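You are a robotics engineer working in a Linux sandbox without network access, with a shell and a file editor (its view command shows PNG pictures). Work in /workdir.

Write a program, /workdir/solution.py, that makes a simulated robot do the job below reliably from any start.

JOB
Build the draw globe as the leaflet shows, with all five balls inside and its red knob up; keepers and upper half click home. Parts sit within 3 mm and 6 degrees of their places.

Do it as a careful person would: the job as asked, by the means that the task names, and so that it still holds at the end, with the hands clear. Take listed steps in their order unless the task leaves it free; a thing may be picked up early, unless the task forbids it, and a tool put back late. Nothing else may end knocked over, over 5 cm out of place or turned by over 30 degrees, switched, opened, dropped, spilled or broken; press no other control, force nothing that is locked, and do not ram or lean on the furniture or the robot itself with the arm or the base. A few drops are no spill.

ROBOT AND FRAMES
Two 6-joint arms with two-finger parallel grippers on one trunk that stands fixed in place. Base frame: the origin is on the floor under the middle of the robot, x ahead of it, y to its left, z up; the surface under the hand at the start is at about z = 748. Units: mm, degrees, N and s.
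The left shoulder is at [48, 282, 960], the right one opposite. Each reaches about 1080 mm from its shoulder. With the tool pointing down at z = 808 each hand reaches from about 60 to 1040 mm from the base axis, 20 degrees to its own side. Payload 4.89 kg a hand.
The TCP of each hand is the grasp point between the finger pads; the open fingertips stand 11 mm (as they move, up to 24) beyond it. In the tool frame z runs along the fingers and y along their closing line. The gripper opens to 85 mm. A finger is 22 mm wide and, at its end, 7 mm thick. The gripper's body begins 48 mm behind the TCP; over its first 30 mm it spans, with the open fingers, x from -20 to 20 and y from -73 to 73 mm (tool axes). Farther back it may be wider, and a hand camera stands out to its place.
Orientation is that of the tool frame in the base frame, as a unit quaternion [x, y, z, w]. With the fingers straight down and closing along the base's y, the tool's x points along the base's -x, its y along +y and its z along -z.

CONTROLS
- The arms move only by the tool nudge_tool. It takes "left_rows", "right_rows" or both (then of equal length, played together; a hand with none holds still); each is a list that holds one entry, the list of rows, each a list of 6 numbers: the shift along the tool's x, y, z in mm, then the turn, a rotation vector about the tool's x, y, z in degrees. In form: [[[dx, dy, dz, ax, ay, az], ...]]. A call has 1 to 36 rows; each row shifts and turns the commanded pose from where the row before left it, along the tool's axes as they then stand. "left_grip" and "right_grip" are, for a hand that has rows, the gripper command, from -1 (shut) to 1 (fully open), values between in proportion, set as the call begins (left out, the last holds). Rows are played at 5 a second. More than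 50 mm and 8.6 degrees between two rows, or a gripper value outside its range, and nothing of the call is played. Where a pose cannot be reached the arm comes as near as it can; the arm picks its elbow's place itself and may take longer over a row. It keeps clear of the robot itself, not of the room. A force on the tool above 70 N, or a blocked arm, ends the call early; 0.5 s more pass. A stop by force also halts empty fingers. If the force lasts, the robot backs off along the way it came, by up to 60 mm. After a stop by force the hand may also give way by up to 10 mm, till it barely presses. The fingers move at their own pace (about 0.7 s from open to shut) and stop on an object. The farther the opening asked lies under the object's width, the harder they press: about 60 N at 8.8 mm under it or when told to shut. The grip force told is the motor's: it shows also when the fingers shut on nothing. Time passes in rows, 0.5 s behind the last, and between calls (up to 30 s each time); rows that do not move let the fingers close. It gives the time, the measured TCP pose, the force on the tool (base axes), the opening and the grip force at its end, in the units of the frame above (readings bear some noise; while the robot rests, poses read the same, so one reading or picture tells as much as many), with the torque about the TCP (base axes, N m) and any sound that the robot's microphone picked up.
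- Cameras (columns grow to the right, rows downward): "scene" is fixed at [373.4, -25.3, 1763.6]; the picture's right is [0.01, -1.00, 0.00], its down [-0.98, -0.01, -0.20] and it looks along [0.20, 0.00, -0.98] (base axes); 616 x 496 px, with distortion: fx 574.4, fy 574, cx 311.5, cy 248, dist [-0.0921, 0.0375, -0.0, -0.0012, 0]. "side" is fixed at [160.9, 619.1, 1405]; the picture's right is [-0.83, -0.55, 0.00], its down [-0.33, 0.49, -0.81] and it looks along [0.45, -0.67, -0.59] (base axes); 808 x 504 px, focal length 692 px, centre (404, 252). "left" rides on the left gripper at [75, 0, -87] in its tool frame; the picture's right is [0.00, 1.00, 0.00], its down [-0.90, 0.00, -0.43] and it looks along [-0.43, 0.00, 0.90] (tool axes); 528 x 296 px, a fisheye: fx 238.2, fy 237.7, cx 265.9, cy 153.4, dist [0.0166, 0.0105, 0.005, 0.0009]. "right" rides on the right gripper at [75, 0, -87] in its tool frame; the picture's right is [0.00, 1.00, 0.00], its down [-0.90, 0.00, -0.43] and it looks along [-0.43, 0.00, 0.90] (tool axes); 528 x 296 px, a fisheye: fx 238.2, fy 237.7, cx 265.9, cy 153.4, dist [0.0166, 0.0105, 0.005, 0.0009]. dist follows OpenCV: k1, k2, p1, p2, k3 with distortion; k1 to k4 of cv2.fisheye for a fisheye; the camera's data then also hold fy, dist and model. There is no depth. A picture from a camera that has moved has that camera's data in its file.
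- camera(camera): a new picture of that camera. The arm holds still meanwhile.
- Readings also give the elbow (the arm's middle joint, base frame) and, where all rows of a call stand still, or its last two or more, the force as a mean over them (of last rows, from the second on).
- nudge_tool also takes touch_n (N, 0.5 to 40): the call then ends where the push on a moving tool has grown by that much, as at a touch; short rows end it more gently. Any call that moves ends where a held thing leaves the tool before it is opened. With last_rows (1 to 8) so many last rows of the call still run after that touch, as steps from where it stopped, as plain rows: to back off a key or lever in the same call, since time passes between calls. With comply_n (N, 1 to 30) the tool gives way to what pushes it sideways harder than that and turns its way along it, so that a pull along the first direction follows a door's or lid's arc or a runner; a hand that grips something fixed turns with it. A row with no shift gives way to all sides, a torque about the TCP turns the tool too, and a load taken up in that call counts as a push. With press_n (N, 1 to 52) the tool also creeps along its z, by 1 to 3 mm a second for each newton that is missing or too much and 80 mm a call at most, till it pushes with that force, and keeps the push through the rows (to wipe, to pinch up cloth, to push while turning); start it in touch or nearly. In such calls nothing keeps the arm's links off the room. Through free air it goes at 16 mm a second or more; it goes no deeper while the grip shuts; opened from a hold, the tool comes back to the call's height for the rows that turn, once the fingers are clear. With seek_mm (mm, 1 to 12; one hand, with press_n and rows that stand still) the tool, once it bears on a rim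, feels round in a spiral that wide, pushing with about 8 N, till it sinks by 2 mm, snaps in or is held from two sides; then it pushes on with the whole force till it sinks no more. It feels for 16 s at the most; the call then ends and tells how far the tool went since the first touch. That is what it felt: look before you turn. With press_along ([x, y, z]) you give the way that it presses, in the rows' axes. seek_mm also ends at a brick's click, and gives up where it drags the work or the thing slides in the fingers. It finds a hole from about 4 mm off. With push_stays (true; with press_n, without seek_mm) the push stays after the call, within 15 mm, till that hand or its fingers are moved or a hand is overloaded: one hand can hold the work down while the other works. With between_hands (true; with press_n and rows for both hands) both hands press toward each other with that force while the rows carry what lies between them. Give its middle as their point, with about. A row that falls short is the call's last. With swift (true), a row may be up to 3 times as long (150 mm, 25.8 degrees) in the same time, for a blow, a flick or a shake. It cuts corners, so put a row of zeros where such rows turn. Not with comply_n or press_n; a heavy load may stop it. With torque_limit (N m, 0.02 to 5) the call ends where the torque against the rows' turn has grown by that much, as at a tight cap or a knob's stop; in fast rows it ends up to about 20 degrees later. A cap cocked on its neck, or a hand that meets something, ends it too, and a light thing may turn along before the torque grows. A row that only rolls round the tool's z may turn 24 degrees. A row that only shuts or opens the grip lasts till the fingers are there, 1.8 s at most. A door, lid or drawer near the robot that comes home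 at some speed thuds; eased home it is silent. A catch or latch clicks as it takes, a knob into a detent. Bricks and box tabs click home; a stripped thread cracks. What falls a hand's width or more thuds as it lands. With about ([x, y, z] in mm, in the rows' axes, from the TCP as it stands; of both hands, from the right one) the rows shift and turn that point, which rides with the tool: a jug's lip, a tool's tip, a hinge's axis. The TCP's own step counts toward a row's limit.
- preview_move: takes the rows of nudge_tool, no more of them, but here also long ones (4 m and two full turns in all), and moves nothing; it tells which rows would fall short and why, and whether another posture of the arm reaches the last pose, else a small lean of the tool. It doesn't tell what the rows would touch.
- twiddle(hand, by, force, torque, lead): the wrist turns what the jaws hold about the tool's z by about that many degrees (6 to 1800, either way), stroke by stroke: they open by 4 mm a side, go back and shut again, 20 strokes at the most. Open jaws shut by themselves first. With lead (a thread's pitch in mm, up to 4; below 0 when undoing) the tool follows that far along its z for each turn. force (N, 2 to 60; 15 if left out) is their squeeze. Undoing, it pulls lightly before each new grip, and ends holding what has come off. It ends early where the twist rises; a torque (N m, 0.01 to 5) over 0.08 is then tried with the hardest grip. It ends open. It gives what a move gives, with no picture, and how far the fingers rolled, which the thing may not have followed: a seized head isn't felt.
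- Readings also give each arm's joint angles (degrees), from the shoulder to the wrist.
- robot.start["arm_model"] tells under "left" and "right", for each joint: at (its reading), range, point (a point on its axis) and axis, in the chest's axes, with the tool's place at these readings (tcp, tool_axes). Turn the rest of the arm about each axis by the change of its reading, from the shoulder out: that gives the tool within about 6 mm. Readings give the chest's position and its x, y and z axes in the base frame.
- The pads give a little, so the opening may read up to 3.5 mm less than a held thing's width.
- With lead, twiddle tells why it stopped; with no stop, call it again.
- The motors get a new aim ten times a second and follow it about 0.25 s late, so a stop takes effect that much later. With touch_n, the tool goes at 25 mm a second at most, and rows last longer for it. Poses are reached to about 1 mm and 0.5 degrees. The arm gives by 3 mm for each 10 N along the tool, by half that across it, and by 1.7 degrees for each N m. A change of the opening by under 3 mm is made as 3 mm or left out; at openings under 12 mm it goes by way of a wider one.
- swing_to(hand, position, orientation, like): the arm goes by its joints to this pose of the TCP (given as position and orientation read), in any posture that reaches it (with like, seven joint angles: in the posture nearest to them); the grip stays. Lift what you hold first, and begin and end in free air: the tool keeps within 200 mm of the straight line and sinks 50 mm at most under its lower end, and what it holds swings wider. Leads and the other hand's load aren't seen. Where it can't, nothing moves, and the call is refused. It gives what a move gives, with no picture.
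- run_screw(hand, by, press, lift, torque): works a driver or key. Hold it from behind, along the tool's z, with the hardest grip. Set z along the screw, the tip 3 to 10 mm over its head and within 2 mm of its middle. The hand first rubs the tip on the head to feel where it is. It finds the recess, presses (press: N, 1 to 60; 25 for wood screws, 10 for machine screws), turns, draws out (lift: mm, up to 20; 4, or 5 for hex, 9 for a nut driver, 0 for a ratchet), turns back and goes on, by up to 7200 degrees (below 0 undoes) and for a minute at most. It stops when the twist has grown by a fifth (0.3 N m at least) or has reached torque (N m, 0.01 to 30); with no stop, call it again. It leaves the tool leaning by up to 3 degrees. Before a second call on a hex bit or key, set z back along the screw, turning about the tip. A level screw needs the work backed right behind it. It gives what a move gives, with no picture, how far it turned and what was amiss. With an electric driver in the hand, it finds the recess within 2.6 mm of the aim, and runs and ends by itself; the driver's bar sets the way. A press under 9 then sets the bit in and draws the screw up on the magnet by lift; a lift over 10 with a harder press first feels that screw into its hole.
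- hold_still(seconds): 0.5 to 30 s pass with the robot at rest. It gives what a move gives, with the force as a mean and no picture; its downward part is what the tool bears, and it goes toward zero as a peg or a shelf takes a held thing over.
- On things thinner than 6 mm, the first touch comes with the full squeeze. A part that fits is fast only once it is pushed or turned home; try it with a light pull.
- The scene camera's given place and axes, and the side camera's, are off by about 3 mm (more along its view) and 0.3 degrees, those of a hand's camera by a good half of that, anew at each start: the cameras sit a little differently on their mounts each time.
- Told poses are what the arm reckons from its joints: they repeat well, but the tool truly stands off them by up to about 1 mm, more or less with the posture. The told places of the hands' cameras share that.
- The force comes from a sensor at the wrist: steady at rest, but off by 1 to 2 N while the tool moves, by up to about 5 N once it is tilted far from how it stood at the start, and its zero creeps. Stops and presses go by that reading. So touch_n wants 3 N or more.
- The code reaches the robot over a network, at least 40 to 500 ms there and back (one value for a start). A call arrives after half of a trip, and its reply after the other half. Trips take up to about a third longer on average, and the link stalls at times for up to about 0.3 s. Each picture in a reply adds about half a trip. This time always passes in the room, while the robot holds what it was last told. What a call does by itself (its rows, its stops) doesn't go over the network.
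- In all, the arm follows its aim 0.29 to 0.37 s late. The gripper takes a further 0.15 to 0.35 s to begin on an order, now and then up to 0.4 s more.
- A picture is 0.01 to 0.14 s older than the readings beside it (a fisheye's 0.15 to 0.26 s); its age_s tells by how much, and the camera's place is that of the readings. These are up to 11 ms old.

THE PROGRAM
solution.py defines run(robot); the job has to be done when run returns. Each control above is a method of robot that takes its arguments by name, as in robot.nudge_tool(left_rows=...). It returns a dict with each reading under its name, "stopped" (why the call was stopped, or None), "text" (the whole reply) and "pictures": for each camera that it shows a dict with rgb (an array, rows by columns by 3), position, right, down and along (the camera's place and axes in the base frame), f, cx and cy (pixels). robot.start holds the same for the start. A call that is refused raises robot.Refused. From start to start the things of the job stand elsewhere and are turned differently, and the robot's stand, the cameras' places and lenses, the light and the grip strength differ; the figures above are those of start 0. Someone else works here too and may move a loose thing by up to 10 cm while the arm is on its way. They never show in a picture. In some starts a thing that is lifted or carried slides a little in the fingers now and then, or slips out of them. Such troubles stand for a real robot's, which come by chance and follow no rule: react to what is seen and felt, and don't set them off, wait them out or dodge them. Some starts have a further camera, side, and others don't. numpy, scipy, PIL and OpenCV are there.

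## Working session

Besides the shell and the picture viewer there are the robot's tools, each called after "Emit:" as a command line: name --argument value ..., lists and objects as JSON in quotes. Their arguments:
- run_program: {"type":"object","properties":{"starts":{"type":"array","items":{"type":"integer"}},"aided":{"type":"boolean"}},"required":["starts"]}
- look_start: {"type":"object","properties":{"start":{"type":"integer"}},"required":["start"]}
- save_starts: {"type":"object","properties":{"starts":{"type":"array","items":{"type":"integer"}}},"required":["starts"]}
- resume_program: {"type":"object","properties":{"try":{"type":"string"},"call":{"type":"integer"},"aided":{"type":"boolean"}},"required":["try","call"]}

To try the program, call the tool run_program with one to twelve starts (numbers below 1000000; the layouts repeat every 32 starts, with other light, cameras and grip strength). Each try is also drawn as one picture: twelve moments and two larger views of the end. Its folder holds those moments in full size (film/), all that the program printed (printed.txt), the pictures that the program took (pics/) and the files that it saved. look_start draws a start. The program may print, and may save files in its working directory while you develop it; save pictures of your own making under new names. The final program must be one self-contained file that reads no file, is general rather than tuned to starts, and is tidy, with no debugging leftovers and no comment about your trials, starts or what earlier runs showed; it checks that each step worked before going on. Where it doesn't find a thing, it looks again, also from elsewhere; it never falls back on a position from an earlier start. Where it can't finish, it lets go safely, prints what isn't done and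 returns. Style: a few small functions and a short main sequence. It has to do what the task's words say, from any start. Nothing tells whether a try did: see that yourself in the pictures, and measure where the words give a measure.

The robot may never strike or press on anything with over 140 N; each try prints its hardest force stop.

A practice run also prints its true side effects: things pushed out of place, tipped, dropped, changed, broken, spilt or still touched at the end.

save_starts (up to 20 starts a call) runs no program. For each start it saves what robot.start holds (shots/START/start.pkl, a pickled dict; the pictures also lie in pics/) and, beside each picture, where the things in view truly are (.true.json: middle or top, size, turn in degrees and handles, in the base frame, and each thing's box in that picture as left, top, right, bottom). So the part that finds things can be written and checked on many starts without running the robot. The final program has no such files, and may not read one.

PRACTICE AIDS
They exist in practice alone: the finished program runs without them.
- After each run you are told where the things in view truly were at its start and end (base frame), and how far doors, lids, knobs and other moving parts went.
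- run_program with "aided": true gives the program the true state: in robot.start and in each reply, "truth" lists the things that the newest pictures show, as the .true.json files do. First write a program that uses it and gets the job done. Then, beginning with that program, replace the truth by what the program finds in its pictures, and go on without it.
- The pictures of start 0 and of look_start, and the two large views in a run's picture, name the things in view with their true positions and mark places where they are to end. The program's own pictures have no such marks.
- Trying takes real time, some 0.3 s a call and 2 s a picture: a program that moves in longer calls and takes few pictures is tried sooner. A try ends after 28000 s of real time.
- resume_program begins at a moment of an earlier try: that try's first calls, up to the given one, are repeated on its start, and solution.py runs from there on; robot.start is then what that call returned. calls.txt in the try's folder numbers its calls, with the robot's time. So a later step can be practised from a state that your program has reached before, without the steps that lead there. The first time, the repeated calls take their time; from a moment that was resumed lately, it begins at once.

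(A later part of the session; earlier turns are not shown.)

```bash
cd /workdir; cat src/g_cell.py
```

```text
# ------------------------------------------------------------------ keeping track of the scene

SURVEY = [(-30, 280, 90), (-30, 90, 90), (60, 60, 15), (60, 250, 15),
          (-90, 250, -15), (-90, 60, -15), (-30, 200, -90), (-30, 40, -90)]


def hand_down(at, yaw=0, tilt=0):
    return pose(at, yaw * Z) @ DOWN @ turned(Y, tilt)


def gaze(point, reach, yaw, tilt):
    """The tool pose that puts the point in the middle of its camera's picture."""
    return hand_down(point, yaw, tilt) @ pose(turn=turn_of(CAMERA_MOUNT)) @ pose(-reach * Z) @ inv(CAMERA_MOUNT)


class Cell:
    """The two arms, and what is known to stand before them."""

    def __init__(self, robot):
        self.arms = Arm(robot, 'left'), Arm(robot, 'right')
        self.table = Thing(TABLE, pose((450, 0, TABLE_HEIGHT)))
        self.bench = self.base = None
        self.around, self.parts, self.lost = [], [], []
        self.phantoms = collections.deque(maxlen=3)  # finds that a close look did not bear out
        self.survey_spins = itertools.cycle((0, 12, -12))

    def loose(self, kind):
        return [part for part in self.parts if part.kind is kind and not part.fitted]

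    def fitted(self, kind):
        return [part for part in self.parts if part.kind is kind and part.fitted]

    def lacking(self, kind):
        return len(PLACES[kind]) - len(self.fitted(kind))

    def lose(self, part):
        """Counts a part as missing until a search tells where it is."""
        self.parts.remove(part)
        self.lost.append(part)

    def place_of(self, part):
        return min(PLACES[part.kind], key=lambda place: part.kind.apart(part.pose, self.base.pose @ place)[0])

    def misfit(self, part):
        """The shift, in the base's axes, and the angle by which a part is off its place."""
        here, place = inv(self.base.pose) @ part.pose, self.place_of(part)
        return Thing(part.shape, here).middle - Thing(part.shape, place).middle, part.kind.apart(here, place)[1]

    @property
    def finished_globe(self):
        return [Thing(kind.shape, self.base.pose @ place) for kind in PLACES for place in PLACES[kind][:2]]

    @property
    def globe(self):
        """The base and the parts that are built onto it."""
        return [part for part in self.parts if part.fitted and part.kind is not BALLS]

    @property
    def supports(self):
        trays = [thing for thing in self.around if thing.shape is OTHER_TRAY]
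        return [thing for thing in (self.table, self.bench, *trays, *self.globe) if thing]

    @property
    def overhead(self):
        """The layer in which a loose part might stand unseen."""
        height = 100 if len(self.fitted(UPRIGHTS)) == 2 else 140
        return Thing(Shape([box(4000, 4000, (0, height))]), pose(TABLE_HEIGHT * Z), 3)

    def things(self, *but):
        loose = [part for part in self.parts if not part.fitted]
        return [thing for thing in dict.fromkeys(self.supports + self.around + loose) if thing not in but]

    def evidence(self, views, region, step, *but):
        backdrop = [thing for thing in self.things(self.table, *but) if thing.shape is not SHIRTS]
        return Evidence(views, region, step, [thing for thing in self.supports if thing not in but], backdrop)

    def go(self, arm, goal):
        if not arm.play(arm.route(goal, self.things(arm.load), self.overhead)):
            arm.play([])
            raise Trouble(f'the {arm.name} arm was stopped on its way')

    def park(self, arm):
        goal = hand_down((480, 560 * arm.side, 1120))
        if length(arm.tool[:3, 3] - goal[:3, 3]) > 20:
            self.go(arm, goal)
            if not arm.load:
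                arm.set_gap(85)

    def nearer_arm(self, point):
        return self.arms[int(point[1] < 0)]

    def make_way(self, arm):
        self.park(self.arms[self.arms[0] is arm])

    def look_at(self, arm, point, yaws, reach=240, at=()):
        """Pictures of a point from about these directions, taken with the hand overhead."""
        self.make_way(arm)
        spin, tilt, back = np.array(list(itertools.product(ALL_ROUND, (0, -15, 15), (0, 30, 60, 100)))).T
        things, views = self.things(arm.load), []
        for yaw in yaws:
            tools = np.array([gaze(point, *choice) for choice in zip(reach + back, yaw + spin, tilt)])
            rays = point + np.linspace(0.12, 0.9, 25)[:, None, None] * ((tools @ CAMERA_MOUNT)[:, :3, 3] - point)
            hidden = (distance(self.things(arm.load, *at), rays) < 6).any(0)
            cost = (spin / 45) ** 2 + np.abs(tilt) / 30 + back / 60 + 2 * hidden + arm.strain(tools)
            self.go(arm, tools[np.argmin(cost + 30 * arm.risk(tools, things + [self.overhead]))])
            views.append(arm.look())
        return views


def find_bench(cell):
    """Looks down from high up until the trays are found, and sets out what stands by them."""
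    views = []
    for ahead in 560, 700, 450:
        for arm in cell.arms:
            arm.shift((1100 - arm.tool[2, 3]) * Z, 40, gap=85)
            arm.move(hand_down((ahead, 260 * arm.side, 1100)), 40)
            views.append(arm.look())
        region = box((300, 1050), 1300, (TABLE_HEIGHT - 8, TABLE_HEIGHT + 32))
        bench, like = cell.evidence(views, region, 4).find(BENCHES, [], 4)
        if like > LIKELY:
            cell.bench, cell.table.pose, bench.doubt = bench, bench.pose, 1
            leaflets = [Thing(LEAFLET, bench.pose @ pose(y * Y), 4) for y in range(-81, 82, 3)]
            cell.around = [Thing(SHIRTS, bench.pose, 2), Thing(OTHER_KIT, bench.pose, 3), Thing(OTHER_TRAY, bench.pose),
                           max(leaflets, key=lambda leaflet: edge_share([leaflet], views))]
            return views
    raise Trouble('the bench with the kit was not found')


def survey(cell):
    """Pictures of the whole bench, from slightly other places each time."""
    views, spin = [], next(cell.survey_spins)
    for arm in cell.arms:
        side = arm.side * np.sign(cell.bench.pose[1, 1])
        for x, y, yaw in SURVEY:
            point = carry(cell.bench.pose, x * X + y * side * Y)
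            views += cell.look_at(arm, point, [yaw * arm.side + spin], 300)
    return views


def skirt_base(cell):
    """Pictures of the ground on the four sides of the base, which the globe hides from most places."""
    views, sides = [], carry(cell.base.pose, np.array([110 * X, -110 * X, 70 * Y, -70 * Y]))
    for point in sorted(sides, key=lambda point: point[1]):
        inward = cell.base.pose[:3, 3] - point
        with contextlib.suppress(Trouble):
            views += cell.look_at(cell.nearer_arm(point), point, [np.degrees(np.arctan2(inward[1], inward[0]))])
    return views


def plate_side(base, views, things):
    """Above 0 if the brass name plate is on the base's -y face, below 0 if on the other."""
    lead = 0
    for side in -1, 1:
        face = base.pose @ pose(55 * side * Y)
        facing = [view for view in views if side * unit(carry(inv(face), view.camera[:3, 3]))[1] > 0.25]
        plate, blank = (colour_at(carry(base.pose, np.array([(x, 55.3 * side, z) for x in xs for z in (9, 12, 15)])),
                                  WOOD, facing, things) for xs in (range(-40, 41, 4), (-85, -75, -65, 65, 75, 85)))
        if len(plate) > 40 and len(blank) > 8:
            lead -= side * (np.mean(plate) - np.mean(blank) - 0.3)
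    return lead


def find_base(cell, views):
    """Finds the base and which way it faces, and tunes both cameras on it and on the trays."""
    for _ in range(3):
        base, like = cell.evidence(views, box((-210, 170), 600, (-8, 32), cell.bench.pose), 4).find(BASES, [], 3)
        lead = plate_side(base, views, [base, *cell.things()])
        if like > LIKELY and abs(lead) > 0.15:
            break
        views += survey(cell)
    else:
        raise Trouble('the base, or its name plate, was not found')
    base.pose, base.fitted, base.doubt = base.pose @ turned(Z, 180 * (lead < 0)), True, 1
    cell.base, cell.parts = base, [base]
    refine([cell.bench], views, [base], SLIDING)
    for arm in cell.arms:
        calibrate(arm, [view for view in views if view.arm is arm], [cell.bench, base])
    refine([base], views, [], SLIDING)


def read_turn(cell, part, views):
    """Settles the turn of a round part, which its outline hardly tells."""
    if part.kind is WHEELS:
        read_roll(part, views)
    if part.kind is BALLS:
        part.pose = pose(part.middle, turn_of(cell.bench.pose))
    if part.kind is LOWER_HALVES:
        scan(part, [part.pose @ turned(Z, angle) for angle in np.arange(0, 180, 1.5)], views, cell.things(part))
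        refine([part], views, cell.things(part), SLIDING)


def take_stock(cell, views, width=840):
    """Finds all the loose parts afresh, the large ones first."""
    cell.parts = [part for part in cell.parts if part.fitted]
    evidence = cell.evidence(views, box((-216, 220), width, (-7.5, 135), cell.bench.pose), 3)
    evidence.explain(cell.phantoms)
    for kind in UPPER_HALVES, LOWER_HALVES, UPRIGHTS, WHEELS, KEEPERS, BALLS:
        for _ in range(cell.lacking(kind)):
            part, like = evidence.find(kind, cell.things())
            if like > LIKELY / 2:
                read_turn(cell, part, nearest_views(views, part.middle))
                cell.parts.append(part)
                evidence.explain([part])


def relocate(cell, part, views):
    """Fits a loose part to new views, searching round its place if need be; gives its likeness."""
    others = cell.things(part)
    refine([part], views, others, part.kind.slack)
    part.settle(cell.supports)
    like = np.nan_to_num(likeness(part, views, others))
    size = part.kind.size
    for reach, step, enough in (size + 130, 3, SURE if part.snags else LIKELY), (size + 15, 1 + size / 40, SURE):
        if like > enough:
            continue
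        region = box(2 * reach, 2 * reach, (-7.5, min(150, part.middle[2] - TABLE_HEIGHT + reach)),
                     pose((*part.middle[:2], TABLE_HEIGHT)))
        found, found_like = cell.evidence(views, region, step, part).find(part.kind, others)
        if found_like > max(like, LIKELY / 2):
            part.pose, like = found.pose, found_like
    read_turn(cell, part, views)
    return like


def inspect(cell, arm, part):
    """Looks closely at a loose part and checks on its neighbours, any of which may have been moved."""
    expected = part.pose
    for _ in range(3):
        point = part.middle
        views = cell.look_at(arm, point, (100 * arm.side, 0, -100 * arm.side), at=[part])
        for other in [other for other in cell.parts if not other.fitted and other is not part]:
            if length(other.middle - point) < 170 and likeness(other, views, cell.things()) < LIKELY:
                if relocate(cell, other, views) < LIKELY:
                    cell.parts.remove(other)
        if relocate(cell, part, views) < LIKELY and length(part.middle - point) < 25:
            break
        if length(part.middle - point) < 25:
            return views
    part.pose = expected
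    cell.lose(part)
    raise Trouble('it is not where it was')


def follow_base(cell, views):
    """Fits the base to new views and takes the globe along; tells whether it was still about there."""
    base, before, others = cell.base, cell.base.pose, cell.things(cell.base)
    scan(base, [before @ pose(shift * X) for shift in range(-20, 21)], views, others)
    refine([base], views, others, SLIDING)
    like = np.nan_to_num(likeness(base, views, others))
    if like < SURE:
        evidence = cell.evidence(views, box(460, 400, (-8, 32), before), 4, *cell.globe)
        found, found_like = evidence.find(BASES, cell.things(*cell.globe), 3)
        better = found_like > max(LIKELY, like)
        base.pose = found.pose @ turned(Z, 180 * (found.pose[:3, 0] @ before[:3, 0] < 0)) if better else before
    for part in cell.globe[1:]:
        part.pose = base.pose @ inv(before) @ part.pose
    return like >= SURE


def check_globe(cell, arm):
    """Looks at the globe as it stands, finds it again if it was moved, and fits its parts anew."""
    for _ in range(3):
        point = carry(cell.base.pose, 37 * Z * min(3, len(cell.globe) - 1))
        views = cell.look_at(arm, point, (70 * arm.side, -70 * arm.side), 240, cell.globe)
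        if follow_base(cell, views):
            break
    for part in cell.globe[1:]:
        place, others = cell.base.pose @ cell.place_of(part), cell.things(part)
        plays = [turned(Y, way / 2) if part.kind is UPRIGHTS else pose(way * X)
                 for way in range(-6, 17 if part.kind is WHEELS else 7)]
        scan(part, place @ plays, views, others)
        if part.kind is UPPER_HALVES:
            scan(part, part.pose @ [turned(X, roll) for roll in np.arange(-10, 10.1, 0.5)], views, others)
        refine([part], views, others, (1, 1, FIXED, 0.5, 1, 0.5), pose(part.pose[:3, 3], turn_of(place)))
    return views
```

```bash
cd /workdir; cat src/h_steps.py
```

```text
# ------------------------------------------------------------------ handling a part

DROP = 6  # a tilted fingertip may touch the ground while the part is still this far above it


def resting_places(cell, part, rest):
    """Poses in which the part could be laid down so turned, the most open ones first."""
    things = cell.things(part) + cell.finished_globe
    drop = carry(rest, part.shape.points)[:, 2].min()
    spots = carry(cell.bench.pose, np.mgrid[-150:101:10, -330:331:10, 0:9:8].reshape(3, -1).T)
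    spots = spots[np.abs(distance(cell.supports, spots)) < 0.5]
    openness = np.min([distance(things, spots + height * Z, True) / height for height in (30, 70, 120)], 0)
    openness -= length(spots - part.middle) / 3000
    while openness.max() > 0.3:
        spot = spots[np.argmax(openness)]
        openness[length(spots - spot) < 35] = 0
        for spin in spins(Z, 360 if part.kind is BALLS else 45):
            points = carry(pose(spot - drop * Z) @ spin @ rest, part.shape.points)
            feet = points[points[:, 2] < spot[2] + 0.5]
            if distance(things, feet - Z).max() < 0 and distance(things, points + 8 * Z, True).min() > 7:
                yield pose(spot - drop * Z) @ spin @ rest


def choose_grasp(arms, parts, seats, entry, things):
    """The first good grasp on one of the parts, nearer arm first, or else the best there is."""
    grasps = []
    for arm, part in sorted(itertools.product(arms, parts), key=lambda pair: pair[0].side * pair[1].middle[1] < 0):
        grasps.append(best_grasp(arm, part, seats, entry, [thing for thing in things if thing is not part]))
        if grasps[-1].cost < GOOD:
            break
    return min(grasps, key=lambda grasp: grasp.cost)


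def choose_lift(arms, part, things):
    """The best grasp for just lifting the part."""
    return choose_grasp(arms, [part], [pose(160 * Z) @ part.pose], Z, things)


def cheaper(grasp, other):
    """The other grasp if it is clearly the better one."""
    return other if other.cost < grasp.cost - 2 else grasp


def choose_stopover(cell, direct, seats, entry):
    """A grasp that lays the part down for a second one to take it on to its seat, if both are then
    clearly better than the direct grasp."""
    part, best, things = direct.part, direct, cell.things(direct.part)
    for rest in *part.kind.rests[::-1], pose(turn=turn_of(part.pose)):
        least = choose_grasp(cell.arms, [part], pose(part.middle + 200 * Z) @ spins(Z, 45) @ rest, Z, things).cost
        for place in itertools.islice(resting_places(cell, part, rest), 160):
            if best.cost <= max(FAIR, least + 2):
                break
            second = choose_grasp(cell.arms, [Part(part.kind, place)], seats, entry, things)
            if cheaper(best, second) is second:
                first = choose_grasp(cell.arms, [part], [pose(DROP * Z) @ place], Z, things)
                best = cheaper(best, first._replace(cost=max(first.cost, second.cost)))
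    return best


def open_places(cell, part):
    """Some poses on open ground for the part, turned as it is."""
    return list(itertools.islice(resting_places(cell, part, pose(turn=turn_of(part.pose))), 32))


def choose_seat(cell, arm, seats, entry):
    """The seat that is best to reach with the part as the hand holds it."""
    seats = arm.load.kind.all_ways(seats)
    cost, index = best_seat(arm, seats @ inv(arm.hold), arm.gap, entry, cell.things(arm.load))
    if cost >= HOPELESS:
        raise Trouble('there is no room to put it down as it is held')
    return seats[index]


def clear_of(arm, part, tool, gap, way):
    """The tool pose drawn back by the step `way`, and on till the fingers are well clear of the part."""
    tools = [pose(way + more * unit(way)) @ tool for more in range(0, 120, 10)]
    return tools[np.argmax(np.r_[arm.risk(tools[:-1], [part], gap) < 0.03, True])]


def reach_for(cell, grasp):
    """Brings the open fingers over the part and takes a last picture of it."""
    _, arm, part, grip, width, way, _ = grasp
    if grasp.cost >= HOPELESS:
        raise Trouble('there is no room to grasp it')
    part.snags.append(part.pose @ grip)
    cell.make_way(arm)
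    arm.set_gap(width + PLAY)
    cell.go(arm, clear_of(arm, part, part.pose @ grip, width + PLAY, way))
    return arm.look()


def close_on(grasp, tool):
    _, arm, part, _, width, way, _ = grasp
    clear = clear_of(arm, part, tool, width + PLAY, way)
    arm.move(clear, settle=0)
    arm.move(tool, 8, touch_n=6)
    if arrived := length((arm.tool - tool)[:3, 3]) < 3:
        arm.set_gap(0)
    if not -4 < arm.gap - width < 2.5:
        arm.set_gap(width + PLAY)
        arm.move(clear, touch_n=15)
        raise Trouble('the fingers did not close on it as planned' if arrived else 'the fingers met something')
    part.snags.clear()


def pick_up(cell, grasp, views):
    _, arm, part, grip, *_ = grasp
    views, others = views + [reach_for(cell, grasp)], cell.things(part)
    refine([part], views, others, part.kind.slack)
    part.settle(cell.supports)
    if not still_there(part, views[-1], others):
        raise Trouble('it was moved')
    close_on(grasp, part.pose @ grip)
    view = arm.look()
    error = inv(view.tool) @ part.pose @ grip
    part.pose = view.tool @ pose(error[:3, 3] * (1, 0, 1), turn_of(error) * Y) @ inv(grip)
    if part.kind is WHEELS:
        read_roll(part, views + [view])
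    arm.load, arm.hold, arm.grasp_view = part, inv(view.tool) @ part.pose, view
    arm.shift(grasp.way)


def hover(arm, seat, entry):
    """The tool pose from which the held part is moved onto the seat."""
    return pose((STANDOFF + SLIDE * entry[2]) * entry) @ seat @ inv(arm.hold)


def shortfall(arm, seat, entry):
    return (arm.load.pose - seat)[:3, 3] @ entry


def lower_onto(arm, seat, entry, beyond):
    """Moves the held part in till it touches; tells whether it did."""
    arm.move(hover(arm, seat, entry), settle=0)
    return not arm.move(pose(-beyond * entry) @ seat @ inv(arm.hold), 4, touch_n=5)


def let_go(arm, part):
    arm.load, gap = None, arm.gap + PLAY
    arm.set_gap(gap)
    arm.move(clear_of(arm, part, arm.tool, gap, upward(arm.tool)), 10, touch_n=10)


def lay_down(cell, arm, seat):
    cell.go(arm, hover(arm, seat, Z))
    lower_onto(arm, seat, Z, DROP + 4)
    arm.load.laid_at = arm.load.middle
    let_go(arm, arm.load)


@contextlib.contextmanager
def fingertips_on(cell, arm, part, aside=0):
    """Sets the shut fingertips on top of the part, and lifts them off again afterwards."""
    points = carry(part.pose, part.shape.points)
    height = points[:, 2].max()
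    top = np.append(points[points[:, 2] > height - 2.5, :2].mean(0), height)
    touches = np.array([spin @ pose(offset * X) for spin in spins(Z, 30) for offset in (0, -8, 8)])
    tools = hand_down(top + aside + fingertip(0) * Z) @ touches
    costs = arm.strain(tools) + 10 * arm.risk(tools, cell.things(part), 0) + length(touches[:, :3, 3]) / 2
    if costs.min() >= HOPELESS:
        raise Trouble('there is no room to touch it')
    arm.set_gap(0)
    cell.go(arm, pose(15 * Z) @ tools[np.argmin(costs)])
    arm.shift(-18 * Z, 2, touch_n=4)
    yield
    arm.shift(25 * Z)
    arm.set_gap(40)


def choose_drag(cell, arm, part):
    """The short way along the ground that best frees a hemmed-in part, and what grasping it would
    cost then."""
    things, best = cell.things(part), (HOPELESS, None)
    points = carry(pose(Z) @ part.pose, part.shape.points)
    for reach, spin in itertools.product((0.3, 0.55, 0.8, 1.05), spins(Z, 45)):
        way = reach * part.kind.size * (cell.bench.pose @ spin)[:3, 0]
        room = distance(things, points + np.linspace(0, way, 5)[:, None], True).min(1)
        if best[0] > GOOD / 2 and room.min() >= min(0, room[0]):
            cost = choose_lift([arm], Part(part.kind, pose(way) @ part.pose), things).cost
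            best = min(best, (cost, way), key=lambda choice: choice[0])
    return best


def drag(cell, arm, part, way):
    """Draws a part along under the fingertips; a ball rolls, and so goes half as far as they do."""
    stroke = 2 * way if part.kind is BALLS else way
    with fingertips_on(cell, arm, part, (way - stroke) / 2):
        arm.press(5, -Z)
        arm.shift(stroke, 2, touch_n=20)
    part.pose = pose(way) @ part.pose


def fetch(cell, parts, seats, entry):
    """Picks up the nearest handy part, so that it is not carried over the others, and gives the grasp;
    or, where no good grasp leads to a seat, only brings the part to a better place."""
    parts = sorted(parts, key=lambda part: length(part.middle - cell.base.middle))
    _, arm, part, *_ = choose_grasp(cell.arms, parts, seats, entry, cell.things())
    views = inspect(cell, arm, part)
    shift, angle = cell.misfit(part)
    if length(shift) < 6 and angle < 10 and part.kind not in CLICKING:
        part.fitted = True
        check_globe(cell, arm)
        return None
    grasp = direct = choose_grasp(cell.arms, [part], seats, entry, cell.things())
    if direct.cost > FAIR:
        lift = choose_lift(cell.arms, part, cell.things()).cost
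        cost, way = choose_drag(cell, arm, part) if lift > FAIR else (lift, None)
        if cost < lift - 3:
            with contextlib.suppress(Trouble):
                return drag(cell, arm, part, way)
        grasp = choose_stopover(cell, direct, seats, entry)
        just_laid = length(part.middle - part.laid_at) < 15
        if grasp.cost > (HOPELESS - 2 if just_laid else max(FAIR, lift + 2)):
            grasp = cheaper(grasp, choose_grasp(cell.arms, [part], open_places(cell, part), Z, cell.things()))
    pick_up(cell, grasp, views if grasp.arm is arm else inspect(cell, grasp.arm, part))
    return grasp if grasp is direct else lay_down(cell, grasp.arm, grasp.seat)


def recover(cell):
    """Sets down, turned as it is, what a hand still holds, and brings low hands up clear."""
    for arm in cell.arms:
        if arm.load:
            arm.shift(SLIDE * Z, touch_n=15)
            lay_down(cell, arm, choose_seat(cell, arm, open_places(cell, arm.load), Z))
        elif arm.tool[2, 3] < TABLE_HEIGHT + 130 or arm.squeezing:
            arm.set_gap(min(85, arm.gap + PLAY * arm.squeezing))
            arm.shift(1.5 * upward(arm.tool), touch_n=15)
```

```bash
cd /workdir; cat src/i_build.py
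```

```text
# ------------------------------------------------------------------ building

RESTING = 48.4  # the wheel's middle lies so far above the axle when it rests on a keeper
FLUSH = 54.5  # from the bowl's inner wall to the end of the axle
SHORTFALLS = {UPRIGHTS: 11, LOWER_HALVES: 6, KEEPERS: 5, WHEELS: 3.5, BALLS: 12, UPPER_HALVES: 4}
FORCES = {UPRIGHTS: [10], KEEPERS: [15, 25], UPPER_HALVES: [25, 40, 52]}


def seats_for(cell, kind):
    """The free places for a part of this kind as the globe stands, and the direction from which it
    comes onto them."""
    base = cell.base.pose
    uprights = [upright.pose for upright in cell.fitted(UPRIGHTS)]
    if kind is UPRIGHTS:
        seats = base @ PLACES[kind]
    elif kind is KEEPERS:
        seats = [upright @ pose(124 * Z) for upright in uprights]
    elif kind is LOWER_HALVES:
        one, other = (carry(upright, 104 * Z) for upright in uprights)
        seats = [pose((one + other) / 2, Z * np.degrees(np.arctan2(*(other - one)[1::-1])))]
    else:
        lower = cell.fitted(LOWER_HALVES)[0].pose
        if kind is WHEELS:
            return [lower @ pose(PLACES[kind][0][0, 3] * X)], lower[:3, 0]
        return [pose(carry(lower, -6 * Z)) if kind is BALLS else lower], Z
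    return [seat for seat in seats if all(kind.apart(seat, part.pose)[0] > 30 for part in cell.fitted(kind))], Z


def sighted(cell, view, seat):
    """The seat's pose as this view has it, which cancels the arm's small errors of reckoning."""
    ghosts = [Thing(part.shape, part.pose) for part in cell.globe]
    refine(ghosts, [view], cell.things(*cell.globe), (1, 1, 0.3, 0.1, 0.1, 0.3), pose(seat[:3, 3]))
    seen = ghosts[0].pose @ inv(cell.base.pose) @ seat
    return pose((seat - seen)[2, 3] * Z) @ seen


def feel_hold(cell, arm, seat, entry):
    """Rests the held wheel on top of the keeper, which tells how high it sits in the fingers."""
    resting = pose(RESTING * Z - 18 * entry) @ seat
    cell.go(arm, pose(SLIDE * Z) @ resting @ inv(arm.hold))
    arm.shift(-(SLIDE + 5) * Z, 1, touch_n=3)
    arm.look()
    error = shortfall(arm, resting, Z)
    arm.shift(SLIDE * Z)
    if abs(error) > 4:
        raise Trouble('it does not sit in the fingers as it was taken')
    arm.hold = inv(arm.tool) @ pose(-error * Z) @ arm.load.pose


def slide_on(cell, arm, seat, entry):
    """Moves the held wheel onto the axle; tells whether it got there. A wheel that misses pushes the
    base off with hardly any force, so the base has to stay, and the axle to bear a light push down."""
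    lower_onto(arm, seat, entry, 0)
    base = Thing(BASE, cell.base.pose)
    scan(base, [pose(-way * entry) @ base.pose for way in range(20)], [arm.look()], cell.things(cell.base))
    if shortfall(arm, base.pose @ inv(cell.base.pose) @ seat, entry) > SHORTFALLS[WHEELS]:
        return False
    level, borne = arm.tool, not arm.shift(-7 * Z, 1, touch_n=5)
    arm.move(level, 2)
    return borne


def slide_in(cell, arm, seat, entry):
    """Moves the held part onto its seat, feeling for it if need be; tells whether it got there."""
    kind = arm.load.kind
    if kind is WHEELS:
        return slide_on(cell, arm, seat, entry)
    touched = lower_onto(arm, seat, entry, 2.5 if kind is BALLS else 6)
    if shortfall(arm, seat, entry) > 3.5 and kind is not BALLS:
        arm.press(10, -entry, seek_mm=3)
    return shortfall(arm, seat, entry) <= SHORTFALLS[kind] and (touched or kind is BALLS)


def insert(cell, arm):
    """Carries the held part to its seat, lines it up by sight and moves it in; gives that seat."""
    part = arm.load
    for attempt, sideways in enumerate((0, 0) if part.kind is WHEELS else (0, 0, 1, -1)):
        seats, entry = seats_for(cell, part.kind)
        seat = choose_seat(cell, arm, seats, entry)
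        if part.kind is WHEELS:
            feel_hold(cell, arm, seat, entry)
        cell.go(arm, hover(arm, seat, entry))
        view = arm.look()
        if part.kind is not BALLS and has_slid(part.shape, arm.hold, arm.grasp_view, view):
            raise Trouble('it slid in the fingers')
        if attempt or edge_share(cell.globe, [view], cell.things()) > 0.3:
            aside = pose(sideways * unit(np.cross(entry, arm.tool[:3, 1])))
            if slide_in(cell, arm, aside @ sighted(cell, view, seat), entry):
                return seat
            arm.shift(STANDOFF * entry, 8)
        check_globe(cell, arm)
    raise Trouble('it does not go in')


def press_home(arm, forces):
    for force in forces:
        if not arm.clicked:
            arm.press(force, -Z)


def weed_out(cell, kind):
    """Looks closely at each find of this kind, and drops those that are not borne out."""
    for part in cell.loose(kind):
        try:
            if part in cell.parts:
                inspect(cell, cell.nearer_arm(part.middle), part)
        except Trouble:
            cell.phantoms.append(part)


def search(cell, kind):
    """Looks for parts of this kind all round, and near where one was lost. Balls that left the
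    fingers over the bowl count as inside it once they are not found outside."""
    over_bowl = [part for part in cell.lost if part.kind is BALLS and length(cell.misfit(part)[0][:2]) < 75]
    cell.park(cell.arms[0])
    views = survey(cell) + skirt_base(cell)
    take_stock(cell, views, 1140)
    for part in cell.lost:
        if part.kind is kind and part not in over_bowl and relocate(cell, part, views) > SURE:
            cell.parts.append(part)
    weed_out(cell, kind)
    for part in over_bowl[:cell.lacking(BALLS) - len(cell.loose(BALLS))]:
        part.fitted = True
        cell.parts.append(part)
    cell.lost.clear()


def confirm(cell, arm, part):
    """Looks at the globe after work on a part, which counts as loose again if it is not seen there."""
    views = check_globe(cell, arm)
    if part.kind not in CLICKING and likeness(part, views, cell.things()) < SURE:
        part.fitted = False
        raise Trouble('it is not seen in its place')


def fit_one(cell, kind):
    """Fetches one part of this kind and fits it; tells whether that kind is complete. Both uprights
    are found before one is carried, as the other could stand in its way."""
    if len(cell.loose(kind)) < (cell.lacking(kind) if kind is UPRIGHTS else 1):
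        search(cell, kind)
    elif grasp := fetch(cell, cell.loose(kind), *seats_for(cell, kind)):
        arm, part = grasp.arm, grasp.part
        arm.clicked = False
        seat = insert(cell, arm)
        press_home(arm, FORCES.get(kind, []))
        let_go(arm, part)
        part.fitted, part.doubt, part.pose = True, 1, seat
        if kind in CLICKING and not arm.clicked:
            with fingertips_on(cell, arm, part):
                press_home(arm, (30, 42, 52))
        if kind is not BALLS:
            confirm(cell, arm, part)
        elif not cell.lacking(kind):
            cell.lose(part)
        if kind in CLICKING and not arm.clicked:
            part.fitted = False
            raise Trouble('it did not click')
    return not cell.lacking(kind)


def make_room(cell):
    """Moves aside a small part that would be hard to grasp beside the globe; tells if there is none."""
    for part in cell.loose(KEEPERS) + cell.loose(WHEELS) + cell.loose(BALLS):
        if cell.base.distance(part.middle[None]) < 40:
            now, later = (choose_lift(cell.arms, part, cell.things() + more).cost for more in ([], cell.finished_globe))
            if later > max(GOOD, now + 3):
                if grasp := fetch(cell, [part], open_places(cell, part), Z):
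                    lay_down(cell, grasp.arm, grasp.seat)
                return False
    return True


def lead(cell, part, motions):
    """Takes hold of a fitted part, leads it slowly through small motions, and looks at the result."""
    grasp = choose_lift(cell.arms, part, cell.things())
    close_on(grasp, sighted(cell, reach_for(cell, grasp), part.pose) @ grasp.grip)
    for motion in motions:
        grasp.arm.move(motion @ grasp.arm.tool, 0.4)
    let_go(grasp.arm, part)
    confirm(cell, grasp.arm, part)


def true_up(cell):
    """Centres and rights the globe on its axle; tells if all was in place. The axle is set against that
    side of the forks to which the balls' weight rolls it, and lifted a little to let the uprights settle."""
    axle = cell.base.pose @ PLACES[LOWER_HALVES][0]
    off = {part: cell.misfit(part)[0] for part in cell.globe[1:]}
    for half in cell.fitted(UPPER_HALVES) or cell.fitted(LOWER_HALVES):
        error = inv(axle) @ half.pose
        roll = np.degrees(np.arctan2(-error[1, 2], error[2, 2]))
        across = error[1, 3] + np.clip(roll / 2, -1.2, 1.2)
        if abs(roll) > 2 or any(length(off[part]) > (1.2 if part.kind is UPPER_HALVES else 2.1) for part in off):
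            lead(cell, half, [nudge(axle, [-off[half][0], -across, 0, -roll, 0, 0]), pose(2.4 * Z), pose(-2.4 * Z)])
            return False
    return True


def squeeze_on(cell, wheel):
    """Pinches the wheel's face towards the bowl's wall, so that it slides on without pushing the
    light globe along; tells whether the pad came to bear on the end of the axle."""
    axle = cell.base.pose @ PLACES[LOWER_HALVES][0]
    grips = [pose(73 * X, roll * X) @ hand_down((fingertip(FLUSH) - 4) * Z, yaw)
             for roll in range(-30, 31, 15) for yaw in (-90, 90)]
    costs = {arm: arm.strain(axle @ grips) + 10 * arm.risk(axle @ grips, cell.things(), 85) for arm in cell.arms}
    arm = min(costs, key=lambda arm: costs[arm].min())
    if costs[arm].min() > FAIR:
        raise Trouble('there is no room to pinch it')
    grip = grips[np.argmin(costs[arm])]
    cell.make_way(arm)
    arm.set_gap(85)
    cell.go(arm, pose(50 * Z) @ axle @ grip)
    tool = sighted(cell, arm.look(), axle) @ grip
    arm.move(pose(50 * Z) @ tool, settle=0)
    if arm.move(tool, 8, touch_n=6):
        arm.set_gap(FLUSH - 4)
    flush = arm.gap < FLUSH + 1
    arm.set_gap(85)
    arm.shift(50 * Z, 10, touch_n=15)
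    confirm(cell, arm, wheel)
    return flush


def repeat(cell, name, times, step, *arguments):
    """Runs a step till it tells that nothing is left for it to do; tells whether that came about."""
    for _ in range(times):
        try:
            recover(cell)
            if step(cell, *arguments):
                return True
        except Trouble as trouble:
            print(f'{name}: {trouble}')
    return False


def prepare(cell):
    views = find_bench(cell) + survey(cell)
    find_base(cell, views)
    take_stock(cell, views)
    weed_out(cell, UPRIGHTS)
    return True


def build(cell):
    """Takes the leaflet's steps in turn, going back to one that has come undone."""
    for _ in range(len(PLACES) + 2):
        repeat(cell, 'making room', 4, make_room)
        kind = next(filter(cell.lacking, PLACES), None)
        if not kind or not repeat(cell, kind.name, cell.lacking(kind) + 10, fit_one, kind):
            return
        if kind is WHEELS:
            repeat(cell, 'seating the wheel', 3, squeeze_on, *cell.fitted(WHEELS))
        repeat(cell, 'truing up', 3, true_up)


def stand_clear(cell):
    with contextlib.suppress(Trouble):
        recover(cell)
    for arm in cell.arms:
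        with contextlib.suppress(Trouble):
            if arm.load:
                arm.shift((TABLE_HEIGHT - arm.tool[2, 3]) * Z, 5, touch_n=5)
                let_go(arm, arm.load)
            cell.park(arm)


def faults(cell):
    """What is not done."""
    found = [f'{kind.name} not fitted ({cell.lacking(kind)})' for kind in PLACES if cell.lacking(kind)]
    for part in cell.globe[1:]:
        shift, angle = cell.misfit(part)
        if length(shift) > 3 or angle > 6:
            found.append(f'{part.kind.name} {length(shift):.0f} mm and {angle:.0f} degrees off its place')
    return found


def run(robot):
    cell = Cell(robot)
    if repeat(cell, 'looking round', 2, prepare):
        build(cell)
    stand_clear(cell)
    print('Not done: ' + '; '.join(faults(cell)) if faults(cell) else 'The draw globe is built.')
```

```bash
cd /workdir; cat src/c_vision.py src/d_find.py
```

```text
# ------------------------------------------------------------------ pictures

EDGE_CONTRAST = 0.015
GAMMA = 2.2
SURE, LIKELY = 0.8, 0.55


def ramp(values, zero, one):
    return ((values - zero) / (one - zero)).clip(0, 1)


def edge_tensor(image, faint):
    """Per pixel: the products of the image's slopes, and the square of a slope too faint to count."""
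    across, down = (cv2.Scharr(image, -1, dx, 1 - dx, scale=1 / 32) for dx in (1, 0))
    return np.stack([across * across, across * down, down * down, faint ** 2], -1)


class View:
    """A hand camera's picture, with the hand's own fingers as they stood in it."""

    def __init__(self, picture, arm):
        self.arm, self.hand, self.told = arm, gripper_shape(round(arm.gap)), np.eye(4)
        self.told[:3] = np.stack([picture[key] for key in ('right', 'down', 'along', 'position')], 1)
        self.focal = np.array([picture['f'], picture['fy']])
        self.centre = np.array([picture['cx'], picture['cy']])
        self.lens = np.array(picture['dist'])
        self.rgb = cv2.GaussianBlur(picture['rgb'].astype(np.float32), (0, 0), 0.6)
        light = cv2.GaussianBlur((picture['rgb'].astype(np.float32) / 255 + 0.1) ** GAMMA, (0, 0), 0.6)
        self.tensor = edge_tensor(light, EDGE_CONTRAST * GAMMA * cv2.GaussianBlur(light, (0, 0), 2)).mean(2)

    def by_hue(self):
        view, yellow = copy.copy(self), np.log(self.rgb + 8) @ np.float32([0.5, 0.5, -1])
        view.tensor = edge_tensor(yellow, np.full_like(yellow, 0.04))
        return view

    def suited_to(self, thing):
        """This view; for a ball, which is about as bright as wood, with the edges of hue instead."""
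        return self.by_hue if thing.shape is BALL else self

    @property
    def tool(self):
        return pose(self.arm.offset) @ self.told @ inv(CAMERA_MOUNT)

    @property
    def camera(self):
        return self.tool @ self.arm.mount

    def colours(self):
        """Per pixel: how much it looks like each colour, like an edge and like wood in shade."""
        logs = np.log(self.rgb + 8)
        neutral = self.rgb[(np.abs(np.diff(logs)).max(-1) < 0.15) & (self.rgb.min(-1) > 110)]
        white = np.percentile(np.vstack([neutral, np.full((500, 3), 200)]), 70, axis=0)
        red, yellow = np.moveaxis(-np.diff(logs - np.log(white + 8)), -1, 0)
        light = (self.rgb / white).max(-1)
        wood = ramp(red, 0.04, 0.1) * ramp(yellow, 0.1, 0.2) * ramp(yellow - red, -0.04, 0.03)
        patches = ramp(yellow - np.abs(red), 0.18, 0.32) * ramp(red, -0.05, 0) * ramp(light, 0.5, 0.7)
        edge = np.sqrt(self.tensor[..., 0] + self.tensor[..., 2])
        around = cv2.GaussianBlur(edge, (0, 0), 3)
        return np.stack([
            ramp(light, 0.7, 0.5) * ramp(np.abs(red), 0.13, 0.07) * ramp(np.abs(yellow), 0.2, 0.1),
            wood,
            ramp(light, 0.9, 0.7) * ramp(red, 0.03, 0.1) * ramp(yellow, 0.35, 0.22),
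            ramp(red - yellow, 0.15, 0.45),
            cv2.erode(cv2.dilate(patches, np.ones((9, 9))), np.ones((7, 7))),
            cv2.GaussianBlur((edge - around) / (around + 1.5 * np.sqrt(self.tensor[..., 3])), (0, 0), 0.7),
            ramp(light / np.median([1, *light[wood > 0.9]]), 0.92, 0.78)], -1).astype(np.float16)

    def cues(self, backdrop, screens):
        """The colours, less the lit wood of the backdrop, and last where they count at all: not behind
        the hand or the screens."""
        cues, everywhere = self.colours.astype(np.float32), np.moveaxis(np.indices(self.rgb.shape[:2])[::-1], 0, -1)
        cues[..., WOOD] *= 1 - 0.75 * self.covered(backdrop) * (1 - cues[..., -1])
        cues[..., -1] = 1
        return cues * (self.within(everywhere) & ~self.covered([Thing(self.hand, self.tool), *screens]))[..., None]

    def covered(self, things):
        mask = np.zeros(self.rgb.shape[:2], np.uint8)
        for thing in things:
            for hull in thing.shape.hulls:
                local = carry(inv(self.camera) @ thing.pose, hull)
                spots = self.pixels(local[unit(local)[:, 2] > 0.2]).astype(np.int32)
                if len(spots):
                    cv2.fillConvexPoly(mask, cv2.convexHull(spots), 1)
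        return cv2.dilate(mask, np.ones((7, 7))) > 0

    def pixels(self, local):
        """Where points given in the camera's frame appear."""
        aside = length(local[..., :2]) + 1e-9
        angle = np.arctan2(aside, local[..., 2])
        bent = angle * (1 + np.polyval([*self.lens[::-1], 0], angle ** 2))
        return local[..., :2] * (bent / aside)[..., None] * self.focal + self.centre

    def project(self, points):
        return self.pixels(carry(inv(self.camera), points))

    def within(self, pixels):
        size = np.array(self.rgb.shape[1::-1])
        return ((pixels > 2) & (pixels < size - 3)).all(-1) & (length(pixels - self.centre) < 262)

    def sees(self, points, things=()):
        """Which points lie in the picture with none of the things, nor the hand, before them."""
        seen, rays = self.within(self.project(points)), self.camera[:3, 3] - points
        sight = points[::10, None] + np.linspace(0, 1, 20)[:, None] * rays[::10, None]
        things = [thing for thing in (Thing(self.hand, self.tool), *things)
                  if thing.distance(sight, reach=-np.inf).min(initial=np.inf) < 20]
        depth, rays = length(rays) - 25, unit(rays)
        gone = np.full(len(points), 0.7)
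        for _ in range(40):
            active = np.flatnonzero(seen & (gone < depth))
            if not len(active):
                break
            room = distance(things, points[active] + gone[active, None] * rays[active])
            seen[active] = room > -0.02
            gone[active] += np.maximum(room, 0.3 * gone[active].clip(max=12))
        return seen

    def outline(self, thing, others=()):
        """The thing's edges that show here, as places and tangents in its own frame."""
        eye = carry(inv(thing.pose), self.camera[:3, 3])
        skin = thing.shape.skin
        rays = unit(eye - skin[:, 0])
        rim = np.abs((rays * skin[:, 1]).sum(1)) < 0.087
        rims = np.stack([skin[rim, 0] + 0.05 * skin[rim, 1], np.cross(skin[rim, 1], rays[rim])], 1)
        edges = np.vstack([thing.shape.creases, rims])
        edges = edges[np.abs((unit(eye - edges[:, 0]) * edges[:, 1]).sum(1)) < 0.97]
        return edges[self.sees(carry(thing.pose, edges[:, 0]), {thing, *others})]

    def edge_normals(self, placing, edges):
        """Pixels of the edges under a thing-to-camera placing, and the normals to them there."""
        spots = self.pixels(carry(placing, edges[:, 0]))
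        along = unit(self.pixels(carry(placing, edges[:, 0] + 0.1 * edges[:, 1])) - spots)
        return spots, along[:, ::-1] * (1, -1)

    def nearest_edges(self, spots, normals, spread):
        """How far along each normal the picture's edge lies (pixels), and how sure that is."""
        steps = np.arange(-np.ceil(5 * spread) - 1, np.ceil(5 * spread) + 2) / 2
        line = (spots[:, None] + steps[:, None] * normals[:, None]).astype(np.float32)
        tensor = cv2.remap(self.tensor, line, None, cv2.INTER_CUBIC)
        nx, ny = normals.T[..., None]
        facing = (tensor[..., 0] * nx * nx + 2 * tensor[..., 1] * nx * ny + tensor[..., 2] * ny * ny).clip(1e-9)
        total = np.maximum(tensor[..., 0] + tensor[..., 2], facing)
        slope = np.sqrt(facing)
        before, here, after = slope[:, :-2], slope[:, 1:-1], slope[:, 2:]
        peak = (here > before) & (here >= after)
        offset = steps[1:-1] + peak * 0.25 * (before - after) / np.minimum(before - 2 * here + after, -1e-9)
        strength = (facing / (total + np.abs(tensor[..., 3])))[:, 1:-1] ** 3
        weight = peak * strength * np.exp(-0.5 * (offset / spread) ** 2)
        vote = weight * np.sqrt(here)
        return (vote * offset).sum(1) / (vote.sum(1) + 1e-9), weight.max(1)


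def match_edges(sightings, slack, spreads):
    """Least-squares fit of parameters, each held near zero by its slack, to the pictures' edges.

    A sighting is (view, edges, placing), where placing(parameters) leads into the camera's frame.
    """
    values, nudges = np.zeros(len(slack)), 0.01 * np.eye(len(slack))
    for spread in spreads:
        normal_matrix = np.diag(np.array(slack, float) ** -2)
        pull = -normal_matrix @ values
        for view, edges, placing in (sighting for sighting in sightings if len(sighting[1])):
            spots, normals = view.edge_normals(placing(values), edges)
            offsets, weights = view.nearest_edges(spots, normals, spread)
            weights *= min(1, 40 / len(edges))
            moved = view.pixels(np.array([carry(placing(values + n), edges[:, 0]) for n in nudges]))
            rates = ((moved - spots) * normals).sum(-1) / 0.01
            normal_matrix += rates * weights @ rates.T
            pull += rates @ (weights * offsets)
        values += np.linalg.solve(normal_matrix, pull)
    return values


def refine(group, views, others, slack, pivot=None):
    """Moves the things together onto the pictures' edges, within about `slack`: three shifts and
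    three turns in the pivot's axes."""
    pivot = pose(group[0].middle) if pivot is None else pivot
    for spreads in (3, 2, 1.5), (1, 1, 0.7, 0.7):
        sightings = [(view.suited_to(thing), view.outline(thing, [*group, *others]),
                      lambda values, view=view, thing=thing: inv(view.camera) @ nudge(pivot, values) @ thing.pose)
                     for view in views for thing in group]
        motion = nudge(pivot, match_edges(sightings, slack, spreads))
        for thing in group:
            thing.pose = motion @ thing.pose


def calibrate(arm, views, things):
    """Fits how the camera sits on the hand and how far off the arm reckons, from its open pads
    and from things whose places are known."""
    def mount(values):
        return arm.mount @ pose(values[:3], values[3:6])

    def pads_shown(mount):
        return sum(view.nearest_edges(*view.edge_normals(inv(mount), PAD_EDGES), 1.5)[1].sum() for view in views[:6])

    arm.mount = max((arm.mount @ pose(shift) for shift in np.mgrid[-6:6:9j, -6:6:9j, -6:6:9j].reshape(3, -1).T),
                    key=pads_shown)
    for spreads in (3, 2, 2), (1.5, 1, 1, 0.7, 0.7):
        sightings = [(view, PAD_EDGES, lambda values: inv(mount(values))) for view in views]
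        sightings += [(view, view.outline(thing, things), lambda values, view=view, thing=thing:
                       inv(pose(values[6:]) @ view.tool @ mount(values)) @ thing.pose)
                      for view in views for thing in things]
        values = match_edges(sightings, np.repeat((1.5, 0.3, 2), 3), spreads)
        arm.mount, arm.offset = mount(values), arm.offset + values[6:]


def edge_share(group, views, others=(), unseen=0.0):
    """How much of the things' outlines the pictures bear out; `unseen` where they show none."""
    weights = [np.full(10, unseen)]
    for thing, view in itertools.product(group, views):
        edges = view.outline(thing, others)
        if len(edges):
            spots, normals = view.edge_normals(inv(view.camera) @ thing.pose, edges)
            weights.append(view.suited_to(thing).nearest_edges(spots, normals, 0.8)[1])
    return np.concatenate(weights).mean()


def scan(thing, poses, views, others):
    """Puts the thing in that one of the poses which the pictures' edges bear out best."""
    thing.pose = max(poses, key=lambda where: edge_share([Thing(thing.shape, where)], views, others))


def colour_at(points, colour, views, things):
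    """The colour's cue at the points, once for each view that shows them."""
    return [float(view.colours[round(row), round(column), colour]) for view in views
            for column, row in view.project(points[view.sees(points, things)])]


def likeness(part, views, others):
    """About 1 where the views show the part at its pose, near 0 where not; NaN if it is hidden."""
    inside = carry(part.pose, part.kind.probes[0])
    opaque = [Thing(other.shape.filled, other.pose) for other in others if other is not part]
    colours = colour_at(inside, part.kind.colour, views, opaque)
    if len(colours) < len(inside) / 4:
        return np.nan
    if part.kind is BALLS:
        return np.mean(colours) + edge_share([part], views, others) / 2
    return min(1, 2 * np.mean(colours)) * edge_share([part], views, others) / 0.55


def still_there(part, view, others):
    """Whether one view, with its glare and its narrow sight, speaks for the part being at its pose."""
    return edge_share([part], [view], others, 0.5) > 0.25 or not likeness(part, [view], others) < LIKELY


def has_slid(shape, hold, before, after):
    """Whether a held part's edges have left the pixels where an earlier view shows them."""
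    edges = before.outline(Thing(shape, before.tool @ hold))
    spots, normals = before.edge_normals(inv(before.arm.mount) @ hold, edges)
    offsets, weights = before.nearest_edges(spots, normals, 1.5)
    spots, weights = spots + offsets[:, None] * normals, weights * normals[:, 1] ** 2
    shifts = np.arange(-8, 9)
    shares = np.array([after.nearest_edges(spots + (0, shift), normals, 0.8)[1] @ weights for shift in shifts])
    return shares[np.abs(shifts) < 2].max() < max(0.27 * weights.sum(), 0.7 * shares[np.abs(shifts) > 2].max())


def read_roll(wheel, views):
    """Turns the wheel about its axis to match its square insert, trusting near, head-on views most."""
    grid = np.stack(np.meshgrid(*2 * [np.arange(-12, 12.1, 0.4)]), -1)
    total = 0
    for view in views:
        eye = carry(inv(wheel.pose), view.camera[:3, 3])
        face = carry(wheel.pose, np.insert(grid, 0, 8.4 * np.sign(eye[0]), -1))
        face = cv2.remap(view.rgb[..., 0], view.project(face).astype(np.float32), None, cv2.INTER_CUBIC)
        down, across = np.gradient(face)
        slopes = (across + 1j * down)[(length(grid) > 5.5) & (length(grid) < 12)] + 1e-9
        total += (eye[0] / (eye @ eye)) ** 4 * (slopes ** 4 / np.abs(slopes) ** 2).sum() / (np.abs(slopes) ** 2).sum()
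    wheel.pose = wheel.pose @ turned(X, np.degrees(np.angle(total)) / 4)


# ------------------------------------------------------------------ finding things

class Evidence:
    """A block of space; each cell holds the mean of the cues that the views show there."""

    def __init__(self, views, region, step, supports, backdrop=()):
        _, frame, half = region
        counts = (2 * half / step).astype(int) + 1
        self.views, self.supports = views, supports
        self.frame = frame @ pose(-half) @ np.diag([step, step, step, 1])
        self.places = carry(self.frame.astype(np.float32), np.moveaxis(np.indices(counts, np.float32), 0, -1))
        self.cues = np.zeros((*counts, ROOM + 1), np.float32)
        screens = [thing for thing in supports if thing.shape in (UPRIGHT, KEEPER, WHEEL)]
        for view in views:
            cues, to_camera = view.cues(backdrop, screens), inv(view.camera).astype(np.float32)
            for layer, places in zip(self.cues, self.places):
                local = carry(to_camera, places)
                shown = cv2.remap(cues, view.pixels(local).astype(np.float32), None, cv2.INTER_LINEAR)
                layer += shown * (300 / length(local).clip(250))[..., None] ** 3
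        self.cues /= self.cues[..., -1:] + 0.3
        self.cues[[0, -1]] = self.cues[:, [0, -1]] = self.cues[:, :, [0, -1]] = -0.5
        self.explain({*supports, *backdrop})
        self.cues[..., ROOM] = [distance(supports, places, True) for places in self.places]

    def explain(self, things):
        """Takes the room of known things out of the evidence."""
        for thing, (layer, places) in itertools.product(things, zip(self.cues, self.places)):
            depth = Thing(thing.shape.filled, thing.pose).distance(places, reach=2)
            layer[depth < 1, :ROOM] = layer[depth < 1, :ROOM].clip(max=-0.01)
            layer[depth < -1.5, :ROOM] = -0.5

    def sample(self, poses, points, cue):
        if len(poses) > 4000:
            return np.vstack([self.sample(half, points, cue) for half in np.array_split(poses, 2)])
        cells = (inv(self.frame) @ poses).astype(np.float32)
        at = cells[:, :3, :3] @ points.T.astype(np.float32) + cells[:, :3, 3:] + 0.5
        at = np.ravel_multi_index(at.astype(np.int32).transpose(1, 0, 2), self.cues.shape[:3], mode='clip')
        return self.cues.reshape(-1, self.cues.shape[3])[at, cue]

    def score(self, kind, poses):
        """High where a part has its colour inside, none outside, edges on its own, and a support."""
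        inside, outside, edges, room = map(functools.partial(self.sample, poses), kind.probes,
                                           (kind.colour, kind.colour, EDGE, ROOM))
        return (inside.mean(1) - outside.clip(0).sum(1) / ((outside >= 0).sum(1) + 1)
                + 2 * edges.sum(1) / max(1, edges.shape[1]) - 0.04 * (np.abs(room.min(1)) - 1.5).clip(0))

    def guesses(self, kind, count):
        """The likeliest different poses, by hill climbing from many places of the right colour."""
        random, swarm = np.random.default_rng(0), 2000 + 8000 * len(kind.rests) * bool(len(kind.probes[2]))
        odds = self.cues[..., kind.colour].clip(0) ** 2 * (0.03 + self.cues[..., EDGE].clip(0))
        odds = (odds * (self.cues[..., ROOM] < 2 * kind.size)).ravel() + 1e-9
        seeds = self.places.reshape(-1, 3)[random.choice(len(odds), swarm, p=odds / odds.sum(dtype=float))]
        leaning = (random.random(swarm) < 0.4) & (kind.slack is TUMBLING)
        free = leaning[:, None] | (Z > 0)
        turns = (Rotation.from_rotvec(random.normal(0, 0.4, (swarm, 3)) * free)
                 * Rotation.from_rotvec(random.uniform(0, 2 * np.pi, (swarm, 1)) * Z))
        poses = random.choice(kind.rests, swarm)
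        poses[:, :3, :3] = turns.as_matrix() @ poses[:, :3, :3]
        poses[:, :3, 3] = seeds - np.einsum('nij,nj->ni', poses[:, :3, :3], random.choice(kind.probes[0], swarm))
        for _ in range(3):
            poses[:, 2, 3] -= self.sample(poses, kind.probes[3], ROOM).min(1)
        scores, middle = np.full(swarm, -np.inf), kind.shape.bounds[1][:3, 3]
        for stride in np.geomspace(3 + kind.size / 10, 0.5, 80):
            steps = random.normal(0, stride, (2, len(poses), 3)) * (random.random((2, len(poses), 3)) < 0.6)
            trials = poses.copy()
            trials[:, :3, :3] = Rotation.from_rotvec(steps[0] * free / kind.size).as_matrix() @ poses[:, :3, :3]
            steps[1, ~free[:, 0], 2] *= 0.3
            trials[:, :3, 3] += steps[1] + (poses - trials)[:, :3, :3] @ middle
            tried = self.score(kind, trials) - 0.03 * free[:, 0]
            poses[tried > scores], scores = trials[tried > scores], np.maximum(tried, scores)
            keep = np.argsort(-scores)[:int(0.9 * len(scores)) + 60]
            poses, scores, free = poses[keep], scores[keep], free[keep]
        found, flip = [], nudge(pose(middle), [0, 0, 0, *180 * (Y if len(kind.rests) > 1 else Z)])
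        for where in poses:
            near = [apart for other in found if (apart := kind.apart(where, other))[0] < kind.size]
            if len(found) < count and len(near) < 3 and all((apart > (5, 20)).any() for apart in near):
                found += [where, where @ flip] if not near and kind.apart(where, where @ flip)[1] > 20 else [where]
        return found

    def find(self, kind, known, count=9):
        """The best fit of a part of this kind, and its likeness."""
        fits, taken = [], [Thing(thing.shape.filled, thing.pose) for thing in known if thing.shape is not SHIRTS]
        for where in self.guesses(kind, count):
            part, merit = Part(kind, where), self.score(kind, where[None])[0]
            views = nearest_views(self.views, part.middle)
            part.settle(self.supports)
            refine([part], views, known, kind.slack)
            part.settle(self.supports)
            free = np.mean(distance(taken, carry(part.pose, kind.probes[0])) < 0) < 0.15
            like = free * np.nan_to_num(likeness(part, views, known))
            fits.append((like + free + min(merit, self.score(kind, part.pose[None])[0] + 0.15), part, like))
        return max(fits, key=lambda fit: fit[0])[1:]


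def nearest_views(views, point):
    views = [view for view in views if view.sees(point[None])[0]]
    return sorted(views, key=lambda view: length(view.camera[:3, 3] - point))[:5]
```

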